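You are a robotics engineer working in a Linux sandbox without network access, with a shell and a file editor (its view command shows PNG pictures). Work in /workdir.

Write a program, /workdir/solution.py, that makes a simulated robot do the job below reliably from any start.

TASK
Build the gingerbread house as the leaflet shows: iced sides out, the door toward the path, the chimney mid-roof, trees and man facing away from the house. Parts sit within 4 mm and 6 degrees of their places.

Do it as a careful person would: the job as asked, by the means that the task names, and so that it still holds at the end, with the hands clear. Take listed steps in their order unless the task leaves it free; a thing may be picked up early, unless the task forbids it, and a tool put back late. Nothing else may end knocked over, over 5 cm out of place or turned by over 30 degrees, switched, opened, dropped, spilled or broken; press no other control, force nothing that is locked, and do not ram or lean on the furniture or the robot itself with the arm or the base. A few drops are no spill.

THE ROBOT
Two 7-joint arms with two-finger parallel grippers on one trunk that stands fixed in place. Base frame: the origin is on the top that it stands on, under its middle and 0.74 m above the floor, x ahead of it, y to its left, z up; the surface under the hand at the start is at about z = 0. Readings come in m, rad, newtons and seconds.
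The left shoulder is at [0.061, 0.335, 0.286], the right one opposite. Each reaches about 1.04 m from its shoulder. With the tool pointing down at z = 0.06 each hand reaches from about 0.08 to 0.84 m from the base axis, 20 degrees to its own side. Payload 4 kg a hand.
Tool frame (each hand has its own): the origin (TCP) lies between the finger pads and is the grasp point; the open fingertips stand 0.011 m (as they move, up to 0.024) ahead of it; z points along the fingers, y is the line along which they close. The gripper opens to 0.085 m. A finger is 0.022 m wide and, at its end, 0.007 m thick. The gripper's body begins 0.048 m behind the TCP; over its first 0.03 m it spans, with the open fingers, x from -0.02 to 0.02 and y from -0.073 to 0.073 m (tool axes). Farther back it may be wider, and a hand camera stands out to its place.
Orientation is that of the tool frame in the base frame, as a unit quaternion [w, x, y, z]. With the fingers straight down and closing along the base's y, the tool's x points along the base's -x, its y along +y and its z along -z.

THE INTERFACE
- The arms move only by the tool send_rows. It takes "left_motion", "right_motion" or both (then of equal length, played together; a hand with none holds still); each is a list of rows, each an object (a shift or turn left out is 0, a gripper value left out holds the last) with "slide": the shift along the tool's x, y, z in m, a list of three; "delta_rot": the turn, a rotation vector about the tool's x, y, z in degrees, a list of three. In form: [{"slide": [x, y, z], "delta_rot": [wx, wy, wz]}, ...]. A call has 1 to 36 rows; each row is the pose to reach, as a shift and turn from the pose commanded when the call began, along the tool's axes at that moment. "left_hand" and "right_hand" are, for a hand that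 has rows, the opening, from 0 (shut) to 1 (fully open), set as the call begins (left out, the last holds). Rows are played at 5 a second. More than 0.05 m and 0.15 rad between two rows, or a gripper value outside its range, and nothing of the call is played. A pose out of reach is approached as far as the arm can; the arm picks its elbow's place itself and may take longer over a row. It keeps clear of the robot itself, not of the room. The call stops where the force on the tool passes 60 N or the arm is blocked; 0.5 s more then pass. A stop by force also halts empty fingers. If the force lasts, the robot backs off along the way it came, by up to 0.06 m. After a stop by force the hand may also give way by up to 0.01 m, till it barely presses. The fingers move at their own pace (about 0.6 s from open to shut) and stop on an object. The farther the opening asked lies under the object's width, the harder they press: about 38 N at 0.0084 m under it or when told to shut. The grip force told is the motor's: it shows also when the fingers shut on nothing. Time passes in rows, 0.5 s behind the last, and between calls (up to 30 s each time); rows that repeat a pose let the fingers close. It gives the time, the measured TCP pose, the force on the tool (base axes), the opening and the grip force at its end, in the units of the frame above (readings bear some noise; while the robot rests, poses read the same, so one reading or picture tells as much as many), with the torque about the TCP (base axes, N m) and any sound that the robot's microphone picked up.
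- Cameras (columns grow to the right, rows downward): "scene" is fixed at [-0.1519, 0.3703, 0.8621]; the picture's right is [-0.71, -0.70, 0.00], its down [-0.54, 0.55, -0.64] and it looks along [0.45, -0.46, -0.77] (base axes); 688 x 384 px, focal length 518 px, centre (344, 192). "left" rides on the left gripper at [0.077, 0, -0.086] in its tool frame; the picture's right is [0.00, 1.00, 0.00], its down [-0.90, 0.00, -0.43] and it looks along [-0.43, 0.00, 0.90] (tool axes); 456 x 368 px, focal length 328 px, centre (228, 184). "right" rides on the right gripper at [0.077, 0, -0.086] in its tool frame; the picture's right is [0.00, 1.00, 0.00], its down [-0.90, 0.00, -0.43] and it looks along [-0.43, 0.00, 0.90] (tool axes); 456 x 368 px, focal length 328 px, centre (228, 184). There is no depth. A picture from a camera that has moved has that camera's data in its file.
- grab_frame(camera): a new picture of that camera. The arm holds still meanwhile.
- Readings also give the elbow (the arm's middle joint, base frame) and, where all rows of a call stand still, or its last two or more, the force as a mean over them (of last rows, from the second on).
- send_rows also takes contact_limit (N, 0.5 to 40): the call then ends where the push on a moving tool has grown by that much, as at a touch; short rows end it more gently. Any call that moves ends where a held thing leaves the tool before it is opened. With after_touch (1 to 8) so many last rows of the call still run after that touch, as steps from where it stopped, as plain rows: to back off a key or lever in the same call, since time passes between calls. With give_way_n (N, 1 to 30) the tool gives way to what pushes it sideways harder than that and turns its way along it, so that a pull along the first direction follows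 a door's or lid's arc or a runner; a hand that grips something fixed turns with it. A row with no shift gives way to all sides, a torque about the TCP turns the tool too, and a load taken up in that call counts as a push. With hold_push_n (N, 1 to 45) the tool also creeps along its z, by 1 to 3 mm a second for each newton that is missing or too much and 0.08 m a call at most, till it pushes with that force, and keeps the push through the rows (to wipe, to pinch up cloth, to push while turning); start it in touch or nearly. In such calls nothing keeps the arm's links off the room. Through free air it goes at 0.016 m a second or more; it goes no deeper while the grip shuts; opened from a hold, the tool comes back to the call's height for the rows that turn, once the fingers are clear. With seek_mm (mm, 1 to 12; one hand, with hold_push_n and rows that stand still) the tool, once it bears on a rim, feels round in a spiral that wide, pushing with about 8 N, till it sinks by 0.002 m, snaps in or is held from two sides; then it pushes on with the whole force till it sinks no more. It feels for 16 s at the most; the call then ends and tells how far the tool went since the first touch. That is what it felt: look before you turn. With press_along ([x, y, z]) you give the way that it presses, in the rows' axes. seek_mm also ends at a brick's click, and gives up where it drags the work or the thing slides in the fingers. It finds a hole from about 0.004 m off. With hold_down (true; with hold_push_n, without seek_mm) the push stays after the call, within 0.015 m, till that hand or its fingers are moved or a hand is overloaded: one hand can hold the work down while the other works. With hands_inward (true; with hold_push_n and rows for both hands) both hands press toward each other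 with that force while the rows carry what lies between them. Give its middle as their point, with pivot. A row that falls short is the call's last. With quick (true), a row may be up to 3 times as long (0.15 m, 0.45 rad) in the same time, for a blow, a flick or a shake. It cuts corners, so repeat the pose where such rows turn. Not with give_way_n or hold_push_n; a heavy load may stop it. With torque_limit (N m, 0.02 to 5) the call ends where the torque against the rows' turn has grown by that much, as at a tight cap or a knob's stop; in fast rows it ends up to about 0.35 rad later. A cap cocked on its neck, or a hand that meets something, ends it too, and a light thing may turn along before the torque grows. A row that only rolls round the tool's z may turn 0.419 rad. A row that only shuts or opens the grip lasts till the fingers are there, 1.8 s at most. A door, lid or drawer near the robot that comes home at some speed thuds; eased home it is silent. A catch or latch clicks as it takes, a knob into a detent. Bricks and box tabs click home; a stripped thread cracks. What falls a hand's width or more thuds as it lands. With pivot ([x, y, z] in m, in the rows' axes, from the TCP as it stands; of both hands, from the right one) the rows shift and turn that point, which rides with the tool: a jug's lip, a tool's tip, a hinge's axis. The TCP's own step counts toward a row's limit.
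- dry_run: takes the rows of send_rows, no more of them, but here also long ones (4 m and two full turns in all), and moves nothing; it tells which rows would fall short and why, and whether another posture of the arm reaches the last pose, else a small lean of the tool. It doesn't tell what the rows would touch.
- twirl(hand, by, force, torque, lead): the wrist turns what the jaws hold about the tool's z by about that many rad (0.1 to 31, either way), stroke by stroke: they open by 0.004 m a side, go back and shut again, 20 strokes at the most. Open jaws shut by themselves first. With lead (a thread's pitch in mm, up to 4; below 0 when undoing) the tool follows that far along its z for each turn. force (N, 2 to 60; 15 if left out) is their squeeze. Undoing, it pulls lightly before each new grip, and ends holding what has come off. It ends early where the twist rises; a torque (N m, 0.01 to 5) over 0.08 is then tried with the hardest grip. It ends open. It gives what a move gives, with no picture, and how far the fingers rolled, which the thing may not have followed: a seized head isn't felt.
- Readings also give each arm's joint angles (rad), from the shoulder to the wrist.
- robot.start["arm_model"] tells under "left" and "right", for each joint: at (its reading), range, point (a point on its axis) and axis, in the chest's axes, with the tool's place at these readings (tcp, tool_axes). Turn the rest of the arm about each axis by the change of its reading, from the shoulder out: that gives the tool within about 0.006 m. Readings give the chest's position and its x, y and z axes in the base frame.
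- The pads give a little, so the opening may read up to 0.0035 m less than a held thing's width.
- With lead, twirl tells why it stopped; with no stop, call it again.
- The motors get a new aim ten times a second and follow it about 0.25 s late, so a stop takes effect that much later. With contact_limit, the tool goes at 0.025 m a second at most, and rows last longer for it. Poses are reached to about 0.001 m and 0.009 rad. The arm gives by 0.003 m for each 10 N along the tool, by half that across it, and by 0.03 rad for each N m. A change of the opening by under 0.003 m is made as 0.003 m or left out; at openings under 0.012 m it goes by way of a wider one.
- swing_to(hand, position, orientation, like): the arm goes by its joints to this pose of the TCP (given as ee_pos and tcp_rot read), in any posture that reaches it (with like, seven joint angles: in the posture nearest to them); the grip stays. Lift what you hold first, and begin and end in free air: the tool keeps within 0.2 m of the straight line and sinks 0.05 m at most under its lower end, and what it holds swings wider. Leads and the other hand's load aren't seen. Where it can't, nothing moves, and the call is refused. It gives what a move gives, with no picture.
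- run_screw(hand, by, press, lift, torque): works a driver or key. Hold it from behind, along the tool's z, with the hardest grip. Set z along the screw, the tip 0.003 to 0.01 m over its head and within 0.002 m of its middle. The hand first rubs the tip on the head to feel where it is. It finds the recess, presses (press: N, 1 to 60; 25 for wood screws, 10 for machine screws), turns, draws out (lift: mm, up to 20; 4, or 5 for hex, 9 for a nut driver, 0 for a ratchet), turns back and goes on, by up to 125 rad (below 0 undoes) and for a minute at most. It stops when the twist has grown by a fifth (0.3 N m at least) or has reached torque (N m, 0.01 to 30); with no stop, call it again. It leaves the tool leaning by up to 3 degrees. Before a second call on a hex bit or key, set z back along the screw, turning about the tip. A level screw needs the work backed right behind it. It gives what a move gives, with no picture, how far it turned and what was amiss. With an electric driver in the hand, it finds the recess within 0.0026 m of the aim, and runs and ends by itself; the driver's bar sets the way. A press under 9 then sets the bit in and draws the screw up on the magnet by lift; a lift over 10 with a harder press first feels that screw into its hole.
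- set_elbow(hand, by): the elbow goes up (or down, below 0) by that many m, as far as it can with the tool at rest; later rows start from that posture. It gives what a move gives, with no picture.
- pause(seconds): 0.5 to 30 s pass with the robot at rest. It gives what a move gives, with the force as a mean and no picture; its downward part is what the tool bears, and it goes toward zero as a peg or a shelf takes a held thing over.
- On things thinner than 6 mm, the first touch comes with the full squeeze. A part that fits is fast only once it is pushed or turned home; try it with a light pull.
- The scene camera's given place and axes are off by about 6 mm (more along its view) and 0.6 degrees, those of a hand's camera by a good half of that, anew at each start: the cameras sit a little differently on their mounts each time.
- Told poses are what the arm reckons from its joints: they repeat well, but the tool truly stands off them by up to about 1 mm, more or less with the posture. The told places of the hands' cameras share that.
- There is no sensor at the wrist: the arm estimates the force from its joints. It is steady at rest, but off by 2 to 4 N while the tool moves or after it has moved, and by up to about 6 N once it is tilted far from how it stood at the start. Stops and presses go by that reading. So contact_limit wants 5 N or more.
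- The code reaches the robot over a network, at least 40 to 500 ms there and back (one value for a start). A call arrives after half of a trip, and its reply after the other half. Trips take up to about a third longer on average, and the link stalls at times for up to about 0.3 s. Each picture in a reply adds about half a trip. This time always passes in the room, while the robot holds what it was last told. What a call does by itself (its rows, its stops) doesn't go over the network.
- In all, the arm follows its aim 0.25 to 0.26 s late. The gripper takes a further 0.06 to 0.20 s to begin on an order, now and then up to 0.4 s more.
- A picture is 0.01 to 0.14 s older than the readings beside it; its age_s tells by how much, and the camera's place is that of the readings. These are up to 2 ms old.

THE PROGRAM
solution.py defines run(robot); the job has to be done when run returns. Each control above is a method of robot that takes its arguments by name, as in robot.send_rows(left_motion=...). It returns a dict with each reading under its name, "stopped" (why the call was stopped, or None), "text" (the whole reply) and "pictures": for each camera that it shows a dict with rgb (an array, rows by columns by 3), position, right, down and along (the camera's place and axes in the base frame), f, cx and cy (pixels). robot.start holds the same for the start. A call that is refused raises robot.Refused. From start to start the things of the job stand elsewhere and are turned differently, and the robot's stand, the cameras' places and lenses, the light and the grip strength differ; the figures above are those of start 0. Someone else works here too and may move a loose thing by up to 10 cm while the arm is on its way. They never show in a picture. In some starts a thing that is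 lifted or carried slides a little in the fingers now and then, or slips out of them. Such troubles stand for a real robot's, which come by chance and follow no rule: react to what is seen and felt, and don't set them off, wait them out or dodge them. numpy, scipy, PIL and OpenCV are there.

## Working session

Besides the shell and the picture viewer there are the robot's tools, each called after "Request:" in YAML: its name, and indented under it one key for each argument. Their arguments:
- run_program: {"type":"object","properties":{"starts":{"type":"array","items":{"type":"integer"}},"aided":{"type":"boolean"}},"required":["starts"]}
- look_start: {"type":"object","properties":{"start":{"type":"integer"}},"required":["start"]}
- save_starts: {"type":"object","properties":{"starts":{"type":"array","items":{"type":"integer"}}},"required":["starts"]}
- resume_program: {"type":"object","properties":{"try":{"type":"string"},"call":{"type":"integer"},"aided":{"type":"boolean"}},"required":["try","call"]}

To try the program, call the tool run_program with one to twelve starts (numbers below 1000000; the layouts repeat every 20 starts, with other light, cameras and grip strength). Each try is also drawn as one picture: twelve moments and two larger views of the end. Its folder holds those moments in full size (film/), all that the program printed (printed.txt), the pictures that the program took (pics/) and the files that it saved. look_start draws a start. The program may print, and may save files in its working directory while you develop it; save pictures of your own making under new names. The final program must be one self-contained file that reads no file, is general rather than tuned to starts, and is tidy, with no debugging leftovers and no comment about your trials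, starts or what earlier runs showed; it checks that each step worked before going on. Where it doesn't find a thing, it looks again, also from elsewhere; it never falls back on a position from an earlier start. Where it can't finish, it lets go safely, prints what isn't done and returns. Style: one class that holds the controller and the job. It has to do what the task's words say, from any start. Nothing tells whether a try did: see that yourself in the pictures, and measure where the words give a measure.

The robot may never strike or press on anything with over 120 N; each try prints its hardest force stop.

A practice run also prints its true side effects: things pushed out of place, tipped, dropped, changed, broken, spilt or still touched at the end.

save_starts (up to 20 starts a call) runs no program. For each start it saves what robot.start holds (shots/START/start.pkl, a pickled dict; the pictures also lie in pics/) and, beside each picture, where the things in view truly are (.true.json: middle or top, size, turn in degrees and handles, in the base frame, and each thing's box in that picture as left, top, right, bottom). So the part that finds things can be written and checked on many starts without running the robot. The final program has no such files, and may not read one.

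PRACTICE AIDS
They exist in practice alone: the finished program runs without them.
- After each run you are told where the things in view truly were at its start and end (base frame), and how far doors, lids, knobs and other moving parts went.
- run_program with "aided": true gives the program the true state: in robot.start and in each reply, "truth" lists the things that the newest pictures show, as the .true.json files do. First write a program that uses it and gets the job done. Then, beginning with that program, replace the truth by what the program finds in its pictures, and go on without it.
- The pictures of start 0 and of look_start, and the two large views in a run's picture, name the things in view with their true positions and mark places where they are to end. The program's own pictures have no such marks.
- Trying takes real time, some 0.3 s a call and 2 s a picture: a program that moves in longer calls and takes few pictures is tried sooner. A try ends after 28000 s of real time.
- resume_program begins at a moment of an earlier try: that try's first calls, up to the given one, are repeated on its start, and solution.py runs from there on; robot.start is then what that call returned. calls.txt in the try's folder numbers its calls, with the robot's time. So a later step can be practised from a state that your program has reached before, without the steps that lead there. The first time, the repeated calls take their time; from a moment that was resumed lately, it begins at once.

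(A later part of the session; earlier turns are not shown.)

```bash
cd /workdir && ls -la . src dev && cat src/a_geometry.py src/b_shapes.py
```

```text
.:
total 48
drwxr-xr-x  9 agent agent 4096 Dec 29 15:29 .
drwxr-xr-x 22 root  root  4096 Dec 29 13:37 ..
drwxr-xr-x  2 agent agent 4096 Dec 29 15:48 dev
drwxr-xr-x  2 agent agent 4096 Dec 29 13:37 pics
drwxr-xr-x 37 agent agent 4096 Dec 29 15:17 runs
drwxr-xr-x 22 agent agent 4096 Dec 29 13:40 shots
-rw-r--r--  1 agent agent 8718 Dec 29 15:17 solution.py
drwxr-xr-x  2 agent agent 4096 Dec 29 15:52 src
drwxr-xr-x  3 agent agent 4096 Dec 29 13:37 start0
drwxr-xr-x  2 agent agent 4096 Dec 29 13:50 view

dev:
total 180
drwxr-xr-x 2 agent agent 4096 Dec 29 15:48 .
drwxr-xr-x 9 agent agent 4096 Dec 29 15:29 ..
-rw-r--r-- 1 agent agent  918 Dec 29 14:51 anom.py
-rw-r--r-- 1 agent agent 2877 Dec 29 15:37 ba.py
-rw-r--r-- 1 agent agent 2106 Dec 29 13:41 base.py
-rw-r--r-- 1 agent agent  293 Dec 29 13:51 cal0.pkl
-rw-r--r-- 1 agent agent 1446 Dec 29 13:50 calib0.py
-rw-r--r-- 1 agent agent 1288 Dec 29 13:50 calib1.py
-rw-r--r-- 1 agent agent  824 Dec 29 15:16 col.py
-rw-r--r-- 1 agent agent  883 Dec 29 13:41 ex1.py
-rw-r--r-- 1 agent agent 1472 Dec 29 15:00 ex10.py
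-rw-r--r-- 1 agent agent 1385 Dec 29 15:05 ex11.py
-rw-r--r-- 1 agent agent 1197 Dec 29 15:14 ex12.py
-rw-r--r-- 1 agent agent 1767 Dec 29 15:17 ex13.py
-rw-r--r-- 1 agent agent 1782 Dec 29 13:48 ex2.py
-rw-r--r-- 1 agent agent 2791 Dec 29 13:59 ex3.py
-rw-r--r-- 1 agent agent 7340 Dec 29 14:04 ex4.py
-rw-r--r-- 1 agent agent 1399 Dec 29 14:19 ex5.py
-rw-r--r-- 1 agent agent  941 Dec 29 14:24 ex6.py
-rw-r--r-- 1 agent agent 4612 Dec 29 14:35 ex7.py
-rw-r--r-- 1 agent agent 5096 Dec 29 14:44 ex8.py
-rw-r--r-- 1 agent agent 1271 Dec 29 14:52 ex9.py
-rw-r--r-- 1 agent agent  475 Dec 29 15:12 gs.py
-rw-r--r-- 1 agent agent 2051 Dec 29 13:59 kin.py
-rw-r--r-- 1 agent agent 2897 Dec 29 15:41 lib.py
-rw-r--r-- 1 agent agent  808 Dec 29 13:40 mont.py
-rw-r--r-- 1 agent agent 1102 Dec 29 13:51 rect.py
-rw-r--r-- 1 agent agent  366 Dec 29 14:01 show.py
-rw-r--r-- 1 agent agent  530 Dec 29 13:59 t1.py
-rw-r--r-- 1 agent agent 3159 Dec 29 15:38 t10.py
-rw-r--r-- 1 agent agent 1010 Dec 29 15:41 t11.py
-rw-r--r-- 1 agent agent 1767 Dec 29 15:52 t12.py
-rw-r--r-- 1 agent agent 1449 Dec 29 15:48 t13.py
-rw-r--r-- 1 agent agent 1025 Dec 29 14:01 t2.py
-rw-r--r-- 1 agent agent  393 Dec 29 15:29 t3.py
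-rw-r--r-- 1 agent agent 1898 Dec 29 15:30 t4.py
-rw-r--r-- 1 agent agent  765 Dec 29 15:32 t5.py
-rw-r--r-- 1 agent agent  362 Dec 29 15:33 t6.py
-rw-r--r-- 1 agent agent 1225 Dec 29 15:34 t7.py
-rw-r--r-- 1 agent agent 1279 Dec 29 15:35 t8.py
-rw-r--r-- 1 agent agent 1239 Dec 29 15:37 t9.py
-rw-r--r-- 1 agent agent 2794 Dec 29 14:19 xlib.py

src:
total 56
drwxr-xr-x 2 agent agent  4096 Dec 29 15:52 .
drwxr-xr-x 9 agent agent  4096 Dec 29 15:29 ..
-rw-r--r-- 1 agent agent  2011 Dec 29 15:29 a_geometry.py
-rw-r--r-- 1 agent agent  8891 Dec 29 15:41 b_shapes.py
-rw-r--r-- 1 agent agent  4134 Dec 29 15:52 c_render.py
-rw-r--r-- 1 agent agent 15875 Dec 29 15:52 d_vision.py
-rw-r--r-- 1 agent agent  6342 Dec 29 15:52 e_arms.py
"""Builds the gingerbread house of the leaflet with two arms and their hand cameras.

The parts are found by fitting their shapes to pictures, taken with a light grip, measured
again in the hand and set into their slots under a force limit. Lengths are in mm, angles in
degrees, and a pose is a 4 x 4 matrix. A part's frame has its origin in the middle of its
lower edge, x along that edge, z up and the iced side toward -y. The cake board's frame lies
in the middle of its top, with the path toward -y.
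"""
from functools import lru_cache
from itertools import product
from types import SimpleNamespace

import cv2
import numpy as np
from numpy.linalg import inv, norm
from scipy.spatial import cKDTree
from scipy.spatial.transform import Rotation

# ---------------------------------------------------------------- poses


def frame(rotation=None, origin=(0, 0, 0)):
    pose = np.eye(4)
    if rotation is not None:
        pose[:3, :3] = rotation
    pose[:3, 3] = origin
    return pose


def shift(x=0.0, y=0.0, z=0.0):
    return frame(None, (x, y, z))


def turn(x=0.0, y=0.0, z=0.0):
    """The pose turned by the rotation vector (x, y, z)."""
    return frame(Rotation.from_rotvec((x, y, z), degrees=True).as_matrix())


def nudge(step):
    """The pose of six numbers: a shift and a rotation vector."""
    return shift(*step[:3]) @ turn(*step[3:])


def offset(pose, other):
    """The six numbers that lead from pose to other, in the axes of pose."""
    change = inv(pose) @ other
    return np.r_[change[:3, 3], Rotation.from_matrix(change[:3, :3]).as_rotvec(degrees=True)]


def moved(pose, points):
    return np.asarray(points, float) @ pose[:3, :3].T + pose[:3, 3]


def between(pose, other, length, angle=6.0):
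    """Poses along the straight way to other, at most length and angle apart."""
    step = offset(pose, other)
    count = int(max(norm(step[:3]) / length, norm(step[3:]) / angle)) + 1
    return [pose @ nudge(step * (i + 1) / count) for i in range(count)]


DOWN = turn(y=180)

# ---------------------------------------------------------------- shapes

BROWN, WHITE, RED, GREEN, YELLOW, PINK, TAN, SLATE, BLACK, UNKNOWN = range(10)


def loft(rings, colour):
    """The faces of a solid whose cross-sections are rings, each anticlockwise seen from the first."""
    rings = np.array(rings, float)
    sides = [np.array([a[i], b[i], b[i + 1], a[i + 1]])
             for a, b in zip(rings, rings[1:]) for i in range(-1, len(a) - 1)]
    return [(corners, colour) for corners in [rings[0], rings[-1][::-1]] + sides]


def at_depth(outline, y):
    return np.insert(np.array(outline, float), 1, y, axis=1)


def prism(outline, colour=BROWN, front=-3.0, back=3.0):
    return loft([at_depth(outline, front), at_depth(outline, back)], colour)


def mirrored(half):
    return list(half) + [(-x, z) for x, z in half[::-1] if x]


def rectangle(x0, x1, z0, z1):
    return [(x0, z0), (x1, z0), (x1, z1), (x0, z1)]


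def arc(x, z, radius, start=0.0, end=330.0, count=12):
    angles = np.radians(np.linspace(start, end, count))
    return list(np.c_[x + radius * np.cos(angles), z + radius * np.sin(angles)])


def block(x0, x1, y0, y1, z0, z1, colour):
    return prism(rectangle(x0, x1, z0, z1), colour, y0, y1)


def icing(outline, colour, y=-3.5):
    return [(at_depth(outline, y), colour)]


def piping(line, width=1.9):
    """A white line of icing through these points."""
    line = np.array(line, float)
    side = np.gradient(line, axis=0) @ [[0, -1], [1, 0]]
    side *= width / 2 / norm(side, axis=1, keepdims=True)
    return icing(np.r_[line + side, (line - side)[::-1]], WHITE)


def candy(x, z, radius, colour, y=-3.0):
    return loft([at_depth(arc(x, z, radius * r), y - radius * h) for r, h in ((.5, .6), (.9, .3), (1, 0))], colour)


def placed(pose, faces):
    return [(moved(pose, corners), colour) for corners, colour in faces]


def window(x, z, half):
    panes = [icing(rectangle(x + a, x + a + half - 2, z + b, z + b + half - 2), YELLOW, -4.0)[0]
             for a, b in product((1 - half, 1), repeat=2)]
    return icing(rectangle(x - half - 1, x + half + 1, z - half - 1, z + half + 1), WHITE) + panes


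def wall_faces():
    faces = prism(mirrored([(54.8, 0), (54.8, 62.4), (45.6, 62.4), (43.6, 58.4), (43.6, 31.3),
                            (36.4, 31.3), (36.4, 58.4), (34.4, 62.4)]))
    for x in range(-24, 25, 12):
        faces += candy(x, 17.3, 2.3, GREEN if x % 24 else RED)
    return faces + window(-16, 35.3, 9.8) + window(16, 35.3, 9.8)


def gable_faces(door):
    faces = prism(mirrored([(32.3, 0), (34.3, 4), (34.3, 32.5), (41.6, 32.5), (41.6, 4), (43.6, 0), (49.7, 0),
                            (49.7, 52), (59.9, 63.9), (56.6, 67.5), (53, 65.3), (47.8, 59.5), (0, 99.6)]))
    faces += piping([(39, 59), (0, 89)], 3) + piping([(0, 89), (-39, 59)], 3)
    if not door:
        return faces + window(0, 45.3, 13.6)
    return (faces + icing([(-13.7, 10), (13.7, 10)] + arc(0, 36, 13.7, 0, 180, 7), WHITE)
            + icing([(-11.7, 10), (11.7, 10)] + arc(0, 36, 11.7, 0, 180, 7), RED, -4.0)
            + icing(arc(0, 68.5, 8.3), GREEN) + icing(arc(0, 68.5, 5.4), BROWN, -4.0))


def roof_faces():
    faces = prism(mirrored([(33.5, 0.3), (35, 4), (35, 10.7), (44.7, 10.7), (44.7, 4), (46.2, 0.3),
                            (57.5, 0.3), (57.5, 71.7)]))
    faces += loft([at_depth(arc(0, 34, r), y) for r, y in ((7.1, -16.6), (9.4, -12.5), (9.8, -3))], RED)
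    for side in (-1, 1):
        faces += candy(32 * side, 60, 3.3, GREEN) + candy(48 * side, 60, 3.3, YELLOW)
    along = np.linspace(0, 1, 7)
    for z, x in product((23, 37, 51), range(-54, 54, 18)):
        faces += piping(np.c_[x + 18 * along, z - 8.3 * np.sin(np.pi * along)])
    return faces


def chimney_faces():
    faces = prism(mirrored([(0, 12.3), (14.7, 0), (14.7, 39.5)]), BROWN, -11.9, 11.9)
    stripes = [icing(rectangle(-13, 13, z - 1.3, z + 1.3), WHITE, -12.4)[0] for z in (21.3, 31.3)]
    return faces + stripes + placed(turn(z=180), stripes) + block(-15.3, 15.3, -12.5, 12.5, 39.5, 42.3, WHITE)


def tree_faces():
    return (prism(mirrored([(14, 0), (14, 12), (19.7, 12), (10.4, 30), (15.6, 30), (6, 46), (10.5, 46), (0, 65.3)]))
            + icing(mirrored([(17.5, 13.5), (8.6, 31.2), (13.4, 31.8), (4.6, 47), (8.8, 47.5), (0, 62.5)]), GREEN))


def man_faces():
    faces = prism(mirrored([(14, 0), (14, 12), (13, 16), (7.9, 28.4), (7.9, 34), (16.5, 33.3), (19.4, 36.6), (17.5, 41),
                            (5.2, 44.6), *arc(0, 51.7, 8.3, -30, 60, 4), (0, 60)]))
    for z in (26.8, 32.8, 38.8):
        faces += candy(0, z, 1.9, RED)
    for line in ([(0, 12.6), (0, 21)], [(14.4, 34.7), (14.4, 40.6)], [(-14.4, 34.7), (-14.4, 40.6)],
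                 [(-4, 50), (0, 48), (4, 50)]):
        faces += piping(line)
    return faces


def slot_faces(pose, length, stop, colour):
    """Two rails of that length for a plate to stand between, with a stop at either end."""
    def rail(near, half):
        return prism([(near, 0), (near + 5.8, 0), (near + 5.8, 6), (near + 2.9, 8.6), (near, 6)], colour, -half, half)

    half = placed(turn(z=90), rail(3.75, length / 2)) + rail(stop, 7)
    return placed(pose, half + placed(turn(z=180), half))


SLOTS = {"wall": [shift(38, 30) @ turn(z=90), shift(-38, 30) @ turn(z=-90)],
         "tree": [shift(-72, -52), shift(72, -52)], "man": [shift(30, -82)]}
PATH = {RED: [(3, -24), (-3, -63)], YELLOW: [(-3, -37)], GREEN: [(3, -50)]}


def cake_faces():
    edge = ((97.5, 0), (99.5, 2), (99.5, 8), (97.5, 10))
    faces = placed(turn(x=-90), loft([at_depth(rectangle(-h, h, -h, h), y) for h, y in edge], WHITE))
    for kind, slots in SLOTS.items():
        for slot in slots:
            faces += slot_faces(slot, *((56, 55.8) if kind == "wall" else (28, 14.9)), PINK)
    for colour, spots in PATH.items():
        for x, y in spots:
            faces += placed(turn(x=-90), candy(x, y, 4.8, colour, 0))
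    return faces


RACKS = [(-95, 190, 56, 55.8), (-35, 190, 56, 55.8), (30, 195, 56, 50.8), (100, 195, 56, 50.8),
         (-80, -145, 28, 14.9), (-80, -212, 28, 14.9), (-80, -280, 28, 14.9)]


def board_faces():
    faces = block(-149, 149, -329, 329, -12, 0, TAN)
    faces += placed(turn(x=-90), icing(rectangle(-142, 142, -322, 322), SLATE, -0.2))
    for x, y, length, stop in RACKS:
        faces += slot_faces(shift(x, y) @ turn(z=90), length, stop, TAN)
    return faces


def make_shape(faces):
    """Faces with their normals, and points along their edges with the two normals that meet there."""
    normals = np.array([np.cross(corners, np.roll(corners, -1, axis=0)).sum(axis=0) for corners, _ in faces])
    normals /= norm(normals, axis=1, keepdims=True)
    edges = {}
    for (corners, _), normal in zip(faces, normals):
        for ends in zip(corners, np.roll(corners, -1, axis=0)):
            edges.setdefault(frozenset(tuple(end.round(2)) for end in ends), list(ends)).append(normal)
    marks = []
    for a, b, *meeting in edges.values():
        count = int(np.ceil(norm(b - a) / 3))
        marks += [(a + (b - a) * (i + 0.5) / count, (b - a) / norm(b - a), meeting[0], meeting[-1],
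                   np.full(3, norm(b - a) / count)) for i in range(count)]
    marks = np.array(marks)
    corners = np.concatenate([corners for corners, _ in faces])
    return SimpleNamespace(faces=faces, normals=normals, colours=np.array([colour for _, colour in faces]),
                           corners=corners, first=np.cumsum([0] + [len(c) for c, _ in faces]),
                           middle=(corners.min(axis=0) + corners.max(axis=0)) / 2, edge_points=marks[:, 0],
                           edge_ways=marks[:, 1], edge_normals=marks[:, 2:4], edge_lengths=marks[:, 4, 0])


def gripper_blocks(opening):
    """The hand as boxes in the tool frame, rows of (x0, x1, y0, y1, z0, z1); the pads come first."""
    a = opening / 2
    tip = fingertip(opening)
    elbow = np.array([np.interp(opening, (6, 45, 85), y) for y in ((65, 70, 73), (-68, -78, -90))])
    knee = np.array([a + 33, tip - 47])
    finger = [(-11, 11, a, a + 7.5, tip - 38, tip), (-7.5, 7.5, a + 7, a + 14, tip - 40, tip - 6),
              (-18, 18, a + 1, a + 20, -75, tip - 38)]
    for start, end in ((np.array([a + 14, tip - 39]), knee), (knee, (knee + elbow) / 2), ((knee + elbow) / 2, elbow)):
        finger.append((-18, 18, start[0], end[0] + 1, -100, start[1]))
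    both = [box for x0, x1, y0, y1, z0, z1 in finger for box in ((x0, x1, y0, y1, z0, z1), (x0, x1, -y1, -y0, z0, z1))]
    return np.array(both + [(-20, 20, -42, 42, -100, -50), (-38, 38, -38, 38, -140, -100), (-56, -30, -16, 16, -124, -84),
                            (30, 100, -13, 13, -125, -84), (-46, 75, -46, 46, -170, -138), (-46, 46, -46, 46, -330, -170)])


def fingertip(opening):
    """How far the fingertips stand ahead of the grasp point."""
    return np.sqrt(57.2 ** 2 - (opening / 2 - 4.9) ** 2) - 32.7
```

```bash
cd /workdir && cat src/c_render.py src/d_vision.py
```

```text
# ---------------------------------------------------------------- drawing what a camera should see


def project(view, points):
    """Pixels of points that are given in the camera's axes."""
    return points[..., :2] / np.maximum(points[..., 2:], 1.0) * view.focal + view.centre


def blank(size):
    """A drawing holds, for each pixel, the inverse depth and a value: mostly the colour."""
    return SimpleNamespace(near=np.zeros(size, np.float32), value=np.full(size, UNKNOWN, np.int16))


def copied(drawing):
    return SimpleNamespace(near=drawing.near.copy(), value=drawing.value.copy())


def cut_at_lens(corners):
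    kept = []
    for a, b in zip(corners, np.roll(corners, -1, axis=0)):
        if a[2] >= 10:
            kept.append(a)
        if (a[2] >= 10) != (b[2] >= 10):
            kept.append(a + (b - a) * (10 - a[2]) / (b[2] - a[2]))
    return np.array(kept)


def draw(drawing, view, shape, pose, values=None):
    """Adds the shape at that pose to the drawing, behind what is nearer."""
    seen = inv(view.pose) @ pose
    points, normals = moved(seen, shape.corners), shape.normals @ seen[:3, :3].T
    first = shape.first[:-1]
    reach = (normals * points[first]).sum(axis=1)
    height, width = drawing.near.shape
    for i in np.flatnonzero((reach < -0.01) & (np.maximum.reduceat(points[:, 2], first) > 10)):
        corners = points[first[i]:shape.first[i + 1]]
        if corners[:, 2].min() < 10:
            corners = cut_at_lens(corners)
        pixels = project(view, corners)
        x0, y0 = np.maximum(pixels.min(axis=0), 0).astype(int)
        x1, y1 = np.minimum(pixels.max(axis=0) + 2, (width, height)).astype(int)
        if x0 >= x1 or y0 >= y1:
            continue
        inside = np.zeros((y1 - y0, x1 - x0), np.uint8)
        cv2.fillPoly(inside, [np.round((pixels - (x0, y0)) * 16).astype(np.int32)], 1, shift=4)
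        a, b, c = normals[i] / reach[i] / (view.focal, view.focal, 1)
        near = a * (np.arange(x0, x1) - view.centre[0]) + b * (np.arange(y0, y1) - view.centre[1])[:, None] + c
        near = near.clip(1 / corners[:, 2].max(), 1 / corners[:, 2].min())
        front = (inside > 0) & (near > drawing.near[y0:y1, x0:x1])
        drawing.near[y0:y1, x0:x1][front] = near[front]
        drawing.value[y0:y1, x0:x1][front] = (shape.colours if values is None else values)[i]
    return drawing


def with_skin(shape, spacing):
    """The shape with points spread over its surface, each with its normal, colour and area."""
    far, half = 1e4, int(np.abs(shape.corners - shape.middle).max() / spacing) + 2
    points, owners = [], []
    for side in (turn(), turn(x=180), turn(x=90), turn(x=-90), turn(y=90), turn(y=-90)):
        view = SimpleNamespace(pose=shift(*shape.middle) @ side @ shift(z=-far), focal=far / spacing,
                               centre=np.array([half, half]))
        drawing = draw(blank((2 * half, 2 * half)), view, shape, np.eye(4), np.arange(len(shape.faces)))
        rows, columns = np.nonzero(drawing.near)
        rays = np.c_[(np.c_[columns, rows] - half) / view.focal, np.ones(len(rows))]
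        points.append(moved(view.pose, rays / drawing.near[rows, columns, None]))
        owners.append(drawing.value[rows, columns])
    owners = np.concatenate(owners)
    shape.skin = np.concatenate(points).clip(shape.corners.min(axis=0), shape.corners.max(axis=0))
    shape.skin_normals, shape.skin_colours = shape.normals[owners], shape.colours[owners]
    shape.skin_areas = spacing ** 2 / np.abs(shape.skin_normals).sum(axis=1)
    shape.cloud = np.r_[shape.edge_points, shape.skin[::5]]
    return shape


@lru_cache
def shape_of(kind):
    faces = {"wall": wall_faces, "door gable": lambda: gable_faces(True), "window gable": lambda: gable_faces(False),
             "roof": roof_faces, "chimney": chimney_faces, "tree": tree_faces, "man": man_faces,
             "cake": cake_faces, "board": board_faces}[kind]()
    return with_skin(make_shape(faces), {"cake": 2.5, "board": 3.5}.get(kind, 1.5))


@lru_cache
def hand_shape(opening):
    return make_shape([face for box in gripper_blocks(opening) for face in block(*box, BLACK)])

# ---------------------------------------------------------------- fitting shapes to pictures

# For each colour: log(red / green) and log(green / blue) against white, and their spread.
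TINTS = np.array([(.44, .44, .12), (0, 0, .08), (.95, .07, .22), (-.5, .5, .25), (.2, .9, .2),
                  (.3, -.05, .11), (.19, .3, .08), (-.14, -.05, .06)], np.float32)


def white_of(rgb):
    pixels = rgb.reshape(-1, 3)
    darkest = pixels.min(axis=1)
    return np.median(pixels[darkest >= np.percentile(darkest, 90)], axis=0)


def colour_shares(balanced):
    """How much each pixel looks like each colour: one plane for each."""
    red, green, blue = np.log(cv2.GaussianBlur(balanced, (0, 0), 0.7) + 0.04).transpose(2, 0, 1)
    u, v, spread = TINTS.T[..., None, None]
    shares = (1 + ((red - green - u) ** 2 + (green - blue - v) ** 2) / spread ** 2) ** -3
    shares /= shares.sum(axis=0)
    dark = ((-1.0 - red) / 0.3).clip(0, 1) * shares[WHITE]
    shares[WHITE] -= dark
    return np.concatenate([shares, [dark, 0 * dark]])


def lookup(plane, pixels, *first):
    """What the plane holds at these pixels, or at its border for those outside."""
    columns = np.rint(pixels[..., 0]).astype(int).clip(0, plane.shape[-1] - 1)
    rows = np.rint(pixels[..., 1]).astype(int).clip(0, plane.shape[-2] - 1)
    return plane[(*first, rows, columns)]


def in_picture(view, pixels, margin=0):
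    return (np.abs(pixels - view.centre) < view.centre - margin).all(axis=-1)


def match_edges(view, backdrop, shape, pose, reach):
    """Looks up to reach pixels to both sides of the shape's visible edges for the picture's edges."""
    drawing = draw(copied(backdrop), view, shape, pose)
    seen = inv(view.pose) @ pose
    points = moved(seen, shape.edge_points)
    pixels = project(view, points)
    facing = np.einsum("nkj,nj->nk", shape.edge_normals @ seen[:3, :3].T, points) < 0
    bend = (shape.edge_normals[:, 0] * shape.edge_normals[:, 1]).sum(axis=1)
    crease = facing.all(axis=1) & (bend < 0.7)
    outline = (facing[:, 0] != facing[:, 1]) | (facing.all(axis=1) & (bend > 0.9999))
    way = project(view, points + shape.edge_ways @ seen[:3, :3].T) - pixels
    across = way[:, ::-1] * (1, -1) / (norm(way, axis=1, keepdims=True) + 1e-9)
    gap = across * np.where(crease, 2.5, 1.5)[:, None]
    before, after = lookup(drawing.value, pixels - gap), lookup(drawing.value, pixels + gap)
    farthest = lookup(cv2.erode(drawing.near, np.ones((3, 3))), pixels)
    hand = lookup(cv2.dilate(np.uint8(drawing.value == BLACK), np.ones((5, 5))), pixels)
    use = ((outline | (crease & (before == after))) & (farthest * (points[:, 2] - 1.5) < 1) & (hand == 0)
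           & (points[:, 2] > 20) & in_picture(view, pixels, 4))
    if not use.any():
        return None
    pixels, across, before, after = pixels[use], across[use], before[use, None], after[use, None]
    steps = np.arange(-reach - 2, reach + 3)
    line = (pixels[:, None] + across[:, None] * steps[:, None]).astype(np.float32)
    rgb = cv2.remap(view.rgb, line, None, cv2.INTER_LINEAR, borderMode=cv2.BORDER_REPLICATE)
    contrast = norm(rgb[:, 2:] - rgb[:, :-2], axis=2)
    own = lookup(view.shares, line, before)
    lead = own - lookup(view.shares, line, after)
    change = ((lead[:, :-4] + lead[:, 1:-3] - lead[:, 3:-1] - lead[:, 4:]) / 2).clip(0, 1)
    shading = 0.3 * np.minimum(own[:, :-4], own[:, 4:]) * (np.abs(steps[2:-2]) < 4)
    best = (np.maximum(change, shading) * contrast[:, 1:-1] / (1 + (steps[2:-2] / reach) ** 2)).argmax(axis=1)
    rows = np.arange(len(best))
    low, peak, high = (contrast[rows, best + i] for i in range(3))
    fraction = ((high - low) / (2 * np.maximum(2 * peak - low - high, 1e-4))).clip(-1, 1)
    return SimpleNamespace(points=shape.edge_points[use], across=across, alike=(before == after)[:, 0],
                           found=pixels + across * (best - reach + fraction)[:, None],
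                           good=np.where(change[rows, best] > 0.4, 1, 0.4 * (shading[rows, best] > 0.12)) * (peak > 0.04),
                           weight=np.minimum(norm(way[use], axis=1) * shape.edge_lengths[use], 4) / 4)


def edge_misses(view, match, pose):
    """By how many pixels the edges miss, and how that changes with the pose, the camera's pose and the thickness."""
    seen = inv(view.pose) @ pose
    points = moved(seen, match.points)
    misses = ((match.found - project(view, points)) * match.across).sum(axis=1)
    slope = np.c_[match.across, -(match.across * points[:, :2]).sum(axis=1) / points[:, 2]] * view.focal / points[:, 2:]
    own = slope @ seen[:3, :3]
    return misses, np.c_[own, np.radians(np.cross(match.points, own)), -slope, -np.radians(np.cross(points, slope)),
                         own[:, 1] * match.points[:, 1]]


def fit(views, backdrops, shape, pose, spread, reaches=(8, 5, 3, 2), mount_spread=(1e-4,) * 6, squeeze=(0.0, 1e-4)):
    """Moves the shape till its edges lie on the pictures' edges.

    spread is how far the six numbers of the pose may be off, and mount_spread the same for the camera on
    its mount. squeeze is the shape's change of size along its y, and its spread. In the result, support
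    is the share of the outline that the pictures bear out, and length how much of it they show.
    """
    start, mount, squash, cameras = pose, np.zeros(6), squeeze[0], [view.pose for view in views]
    views = [SimpleNamespace(**vars(view)) for view in views]
    stiffness = np.r_[spread, mount_spread, squeeze[1]] ** -2.0
    support = length = 0.0
    for reach in reaches:
        pairs = [(view, match_edges(view, backdrop, shape, pose * (1, 1 + squash, 1, 1), reach))
                 for view, backdrop in zip(views, backdrops)]
        pairs = [pair for pair in pairs if pair[1]]
        if not pairs:
            break
        good, alike, weight = (np.concatenate([vars(match)[name] for _, match in pairs])
                               for name in ("good", "alike", "weight"))
        for tolerance in (reach, reach / 2, reach / 3):
            misses, slopes = map(np.concatenate, zip(*(edge_misses(view, match, pose * (1, 1 + squash, 1, 1))
                                                       for view, match in pairs)))
            trusted = slopes.T * good * weight / (1 + (misses / tolerance) ** 2) ** 2 / max(tolerance, 1.5) ** 2
            step = np.linalg.solve(trusted @ slopes + np.diag(stiffness),
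                                   trusted @ misses - stiffness * np.r_[offset(start, pose), mount, squash - squeeze[0]])
            pose, mount, squash = pose @ nudge(step[:6]), mount + step[6:12], squash + step[12]
            for view, camera in zip(views, cameras):
                view.pose = camera @ nudge(mount)
        length = weight[~alike].sum()
        borne = good * weight * (np.abs(misses) < 1.5)
        support = borne[~alike].sum() / (length + 1)
        support += 0.5 * (borne[alike].sum() - 0.2 * weight[alike].sum()) / (weight.sum() + 1)
    return SimpleNamespace(pose=pose, mount=nudge(mount), squash=squash, support=support, length=length)


# ---------------------------------------------------------------- finding things anywhere

# What a spot of a thing's colour (row) scores on a pixel of each colour (column).
SCORES = np.array([[1, -1, -.3, -.3, -.3, -1, -.2, -1, -.1], [-.3, .5, -.3, -.3, 0, -.5, .3, -1, 0],
                   [-1.5, -1, 3, -1, -1, 0, -1, -1, 0], [-1, -1, -1, 1.5, -.5, -1, -.3, -.7, 0],
                   [-1.5, -.5, -1, -1, 3, -1, 1, -1, 0], [-1, -1, 0, -1, -1, 5, -1, -1, 0],
                   [0, -1, -1, -1, 0, -1, 1, -1, 0], [0, -1, 0, 0, 0, -1, -.5, 1, 0]], np.float32)
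LYING = [turn(x=90), turn(x=-90)]
RESTING = {"roof": [turn(x=-90), turn(x=-90), turn(x=68), turn(x=110)], "cake": [turn()], "board": [turn()],
           "chimney": [turn(), turn(), turn(x=180), turn(y=90), turn(y=-90)] + LYING}
BOARDS = ("cake", "board")


def score_planes(view, backdrop):
    """For each colour of a thing, what it scores where. Gingerbread that known parts explain gives nothing."""
    planes = np.tensordot(SCORES, view.shares[:UNKNOWN], 1)
    explained = cv2.dilate(np.uint8(np.isin(backdrop.value, (BROWN, RED, GREEN, YELLOW))), np.ones((3, 3)))
    planes[BROWN] = np.where(explained, np.minimum(planes[BROWN], 0), planes[BROWN])
    return planes


def agreement(views, backdrops, planes, shape, poses, count=2000):
    """For each pose: how many mm^2 of the shape the pictures' colours speak for, and how many they show."""
    spots, areas = [], []
    for colour in np.unique(shape.skin_colours):
        those = np.flatnonzero(shape.skin_colours == colour)
        some = np.random.default_rng(0).permutation(those)[:int(count * (0.1 + len(those) / len(shape.skin)))]
        spots.append(some)
        areas.append(shape.skin_areas[some] * len(those) / len(some))
    spots, areas = np.concatenate(spots), np.concatenate(areas)
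    skin, normals, colours = shape.skin[spots], shape.skin_normals[spots], shape.skin_colours[spots]
    gain, shown = np.zeros(len(poses)), np.zeros(len(poses))
    for view, backdrop, plane in zip(views, backdrops, planes):
        seen = inv(view.pose) @ poses
        points = skin @ seen[:, :3, :3].transpose(0, 2, 1) + seen[:, None, :3, 3]
        eye = -np.einsum("nij,ni->nj", seen[:, :3, :3], seen[:, :3, 3])
        facing = ((eye @ normals.T - (skin * normals).sum(axis=1)) / norm(eye - shape.middle, axis=1)[:, None]).clip(0)
        pixels = project(view, points)
        clear = in_picture(view, pixels) & (lookup(backdrop.near, pixels) * (points[..., 2] - 3) < 1)
        weight = areas * facing * clear * (points[..., 2] > 20)
        gain += (weight * lookup(plane, pixels, colours)).sum(axis=1)
        shown += weight.sum(axis=1)
    return gain, shown


def likely_spots(views, backdrops, planes, grid, colour):
    """The points of the grid that have that colour, unexplained, in the pictures that show them."""
    votes = np.zeros(len(grid))
    for view, backdrop, plane in zip(views, backdrops, planes):
        points = moved(inv(view.pose), grid)
        pixels = project(view, points)
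        shown = in_picture(view, pixels) & (lookup(backdrop.near, pixels) * points[:, 2] < 1) & (points[:, 2] > 20)
        fresh = lookup(cv2.blur(np.float32(plane[colour] > 0.4), (7, 7)), pixels) > 0.25
        empty = lookup(cv2.dilate(plane[colour], np.ones((7, 7))), pixels) < -0.5
        votes += shown * (fresh - 10.0 * empty)
    return grid[votes >= min(2, len(views))]


def seek(views, backdrops, planes, kind, colour, spots, ground, rng):
    """Rough poses of that kind of thing with that colour at the spots, the best first.

    Many random poses are rated and the best of them bettered step by step. ground gives the height under points.
    """
    shape, count, level = shape_of(kind), 4000, kind in BOARDS
    feet = shape.corners[np.unique((shape.corners @ rng.normal(size=(3, 200))).argmax(axis=0))]

    def rated(rotations, middles, resting):
        poses = np.tile(np.eye(4), (len(middles), 1, 1))
        poses[:, :3, :3], poses[:, :3, 3] = rotations, middles - rotations @ shape.middle
        under = feet @ rotations.transpose(0, 2, 1) + poses[:, None, :3, 3]
        sunk = (ground(under) - under[..., 2]).max(axis=1)
        poses[:, 2, 3] += np.where(resting, sunk, np.maximum(sunk - 2, 0))
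        return poses, agreement(views, backdrops, planes, shape, poses, 130)[0]

    usual = np.array(RESTING.get(kind, [turn(), turn()] + LYING))[:, :3, :3]
    rotations = (Rotation.from_rotvec(np.outer(rng.uniform(0, 2 * np.pi, count), (0, 0, 1))).as_matrix()
                 @ usual[rng.integers(len(usual), size=count)])
    resting = level | (rng.random(count) < 0.7)
    rotations = np.where(resting[:, None, None], rotations, Rotation.from_quat(rng.normal(size=(count, 4))).as_matrix())
    arms = shape.middle - rng.choice(shape.skin[shape.skin_colours == colour], count)
    poses, gains = rated(rotations, rng.choice(spots, count) + np.einsum("nij,nj->ni", rotations, arms), resting)
    swing = 70 / max(norm(feet - shape.middle, axis=1).max(), 45)
    for size, kept in zip(np.geomspace(14, 1.2, 14), np.geomspace(150, 12, 14).astype(int)):
        order, brood = np.argsort(-gains)[:kept], 800 // kept
        poses, gains = poses[order], gains[order]
        parents = np.repeat(poses, brood, axis=0)
        steps = rng.normal(size=(len(parents), 6)) * size * rng.uniform(0.3, 1, (len(parents), 1))
        steps[level | (rng.random(len(steps)) < 0.5), 2:5] = 0
        turned = Rotation.from_rotvec(swing * steps[:, 3:], degrees=True).as_matrix() @ parents[:, :3, :3]
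        children, marks = rated(turned, parents[:, :3, :3] @ shape.middle + parents[:, :3, 3] + steps[:, :3], level)
        best = marks.reshape(kept, brood).argmax(axis=1) + np.arange(kept) * brood
        better = marks[best] > gains
        poses[better], gains[better] = children[best[better]], marks[best[better]]
    distinct = []
    for pose in poses[np.argsort(-gains)]:
        if all(norm(offset(pose, other)) > 12 for other in distinct):
            distinct.append(pose)
    return distinct[:4]


def look_alikes(kind, pose):
    """The pose and those in which the thing fills much the same room."""
    middle = shape_of(kind).middle * (0, 0, 1)
    turns = [turn(), turn(z=180)]
    if kind in ("wall", "roof", "man"):
        turns += [turn(x=180), turn(y=180)]
    if kind == "chimney":
        turns = [flip @ spin for flip in (turn(), turn(x=180)) for spin in (turn(), turn(z=90))]
    if kind == "cake":
        turns += [turn(z=90), turn(z=-90)]
    return [pose @ shift(*middle) @ change @ shift(*-middle) for change in turns]


def rated_fit(views, backdrops, planes, kind, guess, spread, reaches=(8, 5, 3, 2)):
    """A fit, with the share of its colours that the pictures bear out and its merit among rival fits."""
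    found = fit(views, backdrops, shape_of(kind), guess, spread, reaches)
    gain, shown = (x[0] for x in agreement(views, backdrops, planes, shape_of(kind), found.pose[None]))
    found.kind, found.share, found.merit = kind, gain / (shown + 1), gain * (0.3 + found.support) if gain > 0 else gain
    found.sure = found.support > 0.55 and found.share > 0.2 and found.length > 12
    return found


def best_fit(views, backdrops, planes, kind, guesses):
    """Fits the thing from each guess and then as its look-alikes, and keeps what the pictures bear out best."""
    spread = (10, 10, 1, 0.1, 0.1, 5) if kind in BOARDS else (6, 6, 6, 8, 8, 8)
    for reaches in ((12, 8, 5, 3), (5, 3, 2)):
        best = max((rated_fit(views, backdrops, planes, kind, guess, spread, reaches) for guess in guesses),
                   key=lambda found: found.merit)
        guesses = look_alikes(kind, best.pose)
    return best


def fit_held(view, backdrop, kind, grasp, opening):
    """The fit of a part that was held by that grasp: it may have slid along the pads or turned between them."""
    shape, pads = shape_of(kind), shift(z=fingertip(grasp.width) - 8)
    slips = (product((0, 5), range(-24, 25, 8), range(-48, 49, 6)) if grasp.knob else
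             product(range(-12, 31, 6), [0], [0]) if grasp.face else product((-4, 0, 5), range(-40, 41, 5), [0]))
    guesses = np.array([view.tool @ pads @ shift(z=z) @ turn(y=tilt) @ turn(z=roll) for z, tilt, roll in slips])
    to_part = inv(grasp.pose @ pads)
    gains = agreement([view], [backdrop], [score_planes(view, backdrop)], shape, guesses @ to_part, 600)[0]
    from_pads = make_shape(placed(to_part, shape.faces))
    spread = (2, 0.5, 6, 0.7, 2, 0.7) if grasp.face else (4, 1, 4, 6, 6, 6)
    squeeze = (min(opening / grasp.width, 1) - 1.01, 0.04)
    best = max((fit([view], [backdrop], from_pads, guesses[i], spread, squeeze=squeeze) for i in np.argsort(-gains)[:8]),
               key=lambda found: found.support)
    best.pose = best.pose @ to_part
    return best
```

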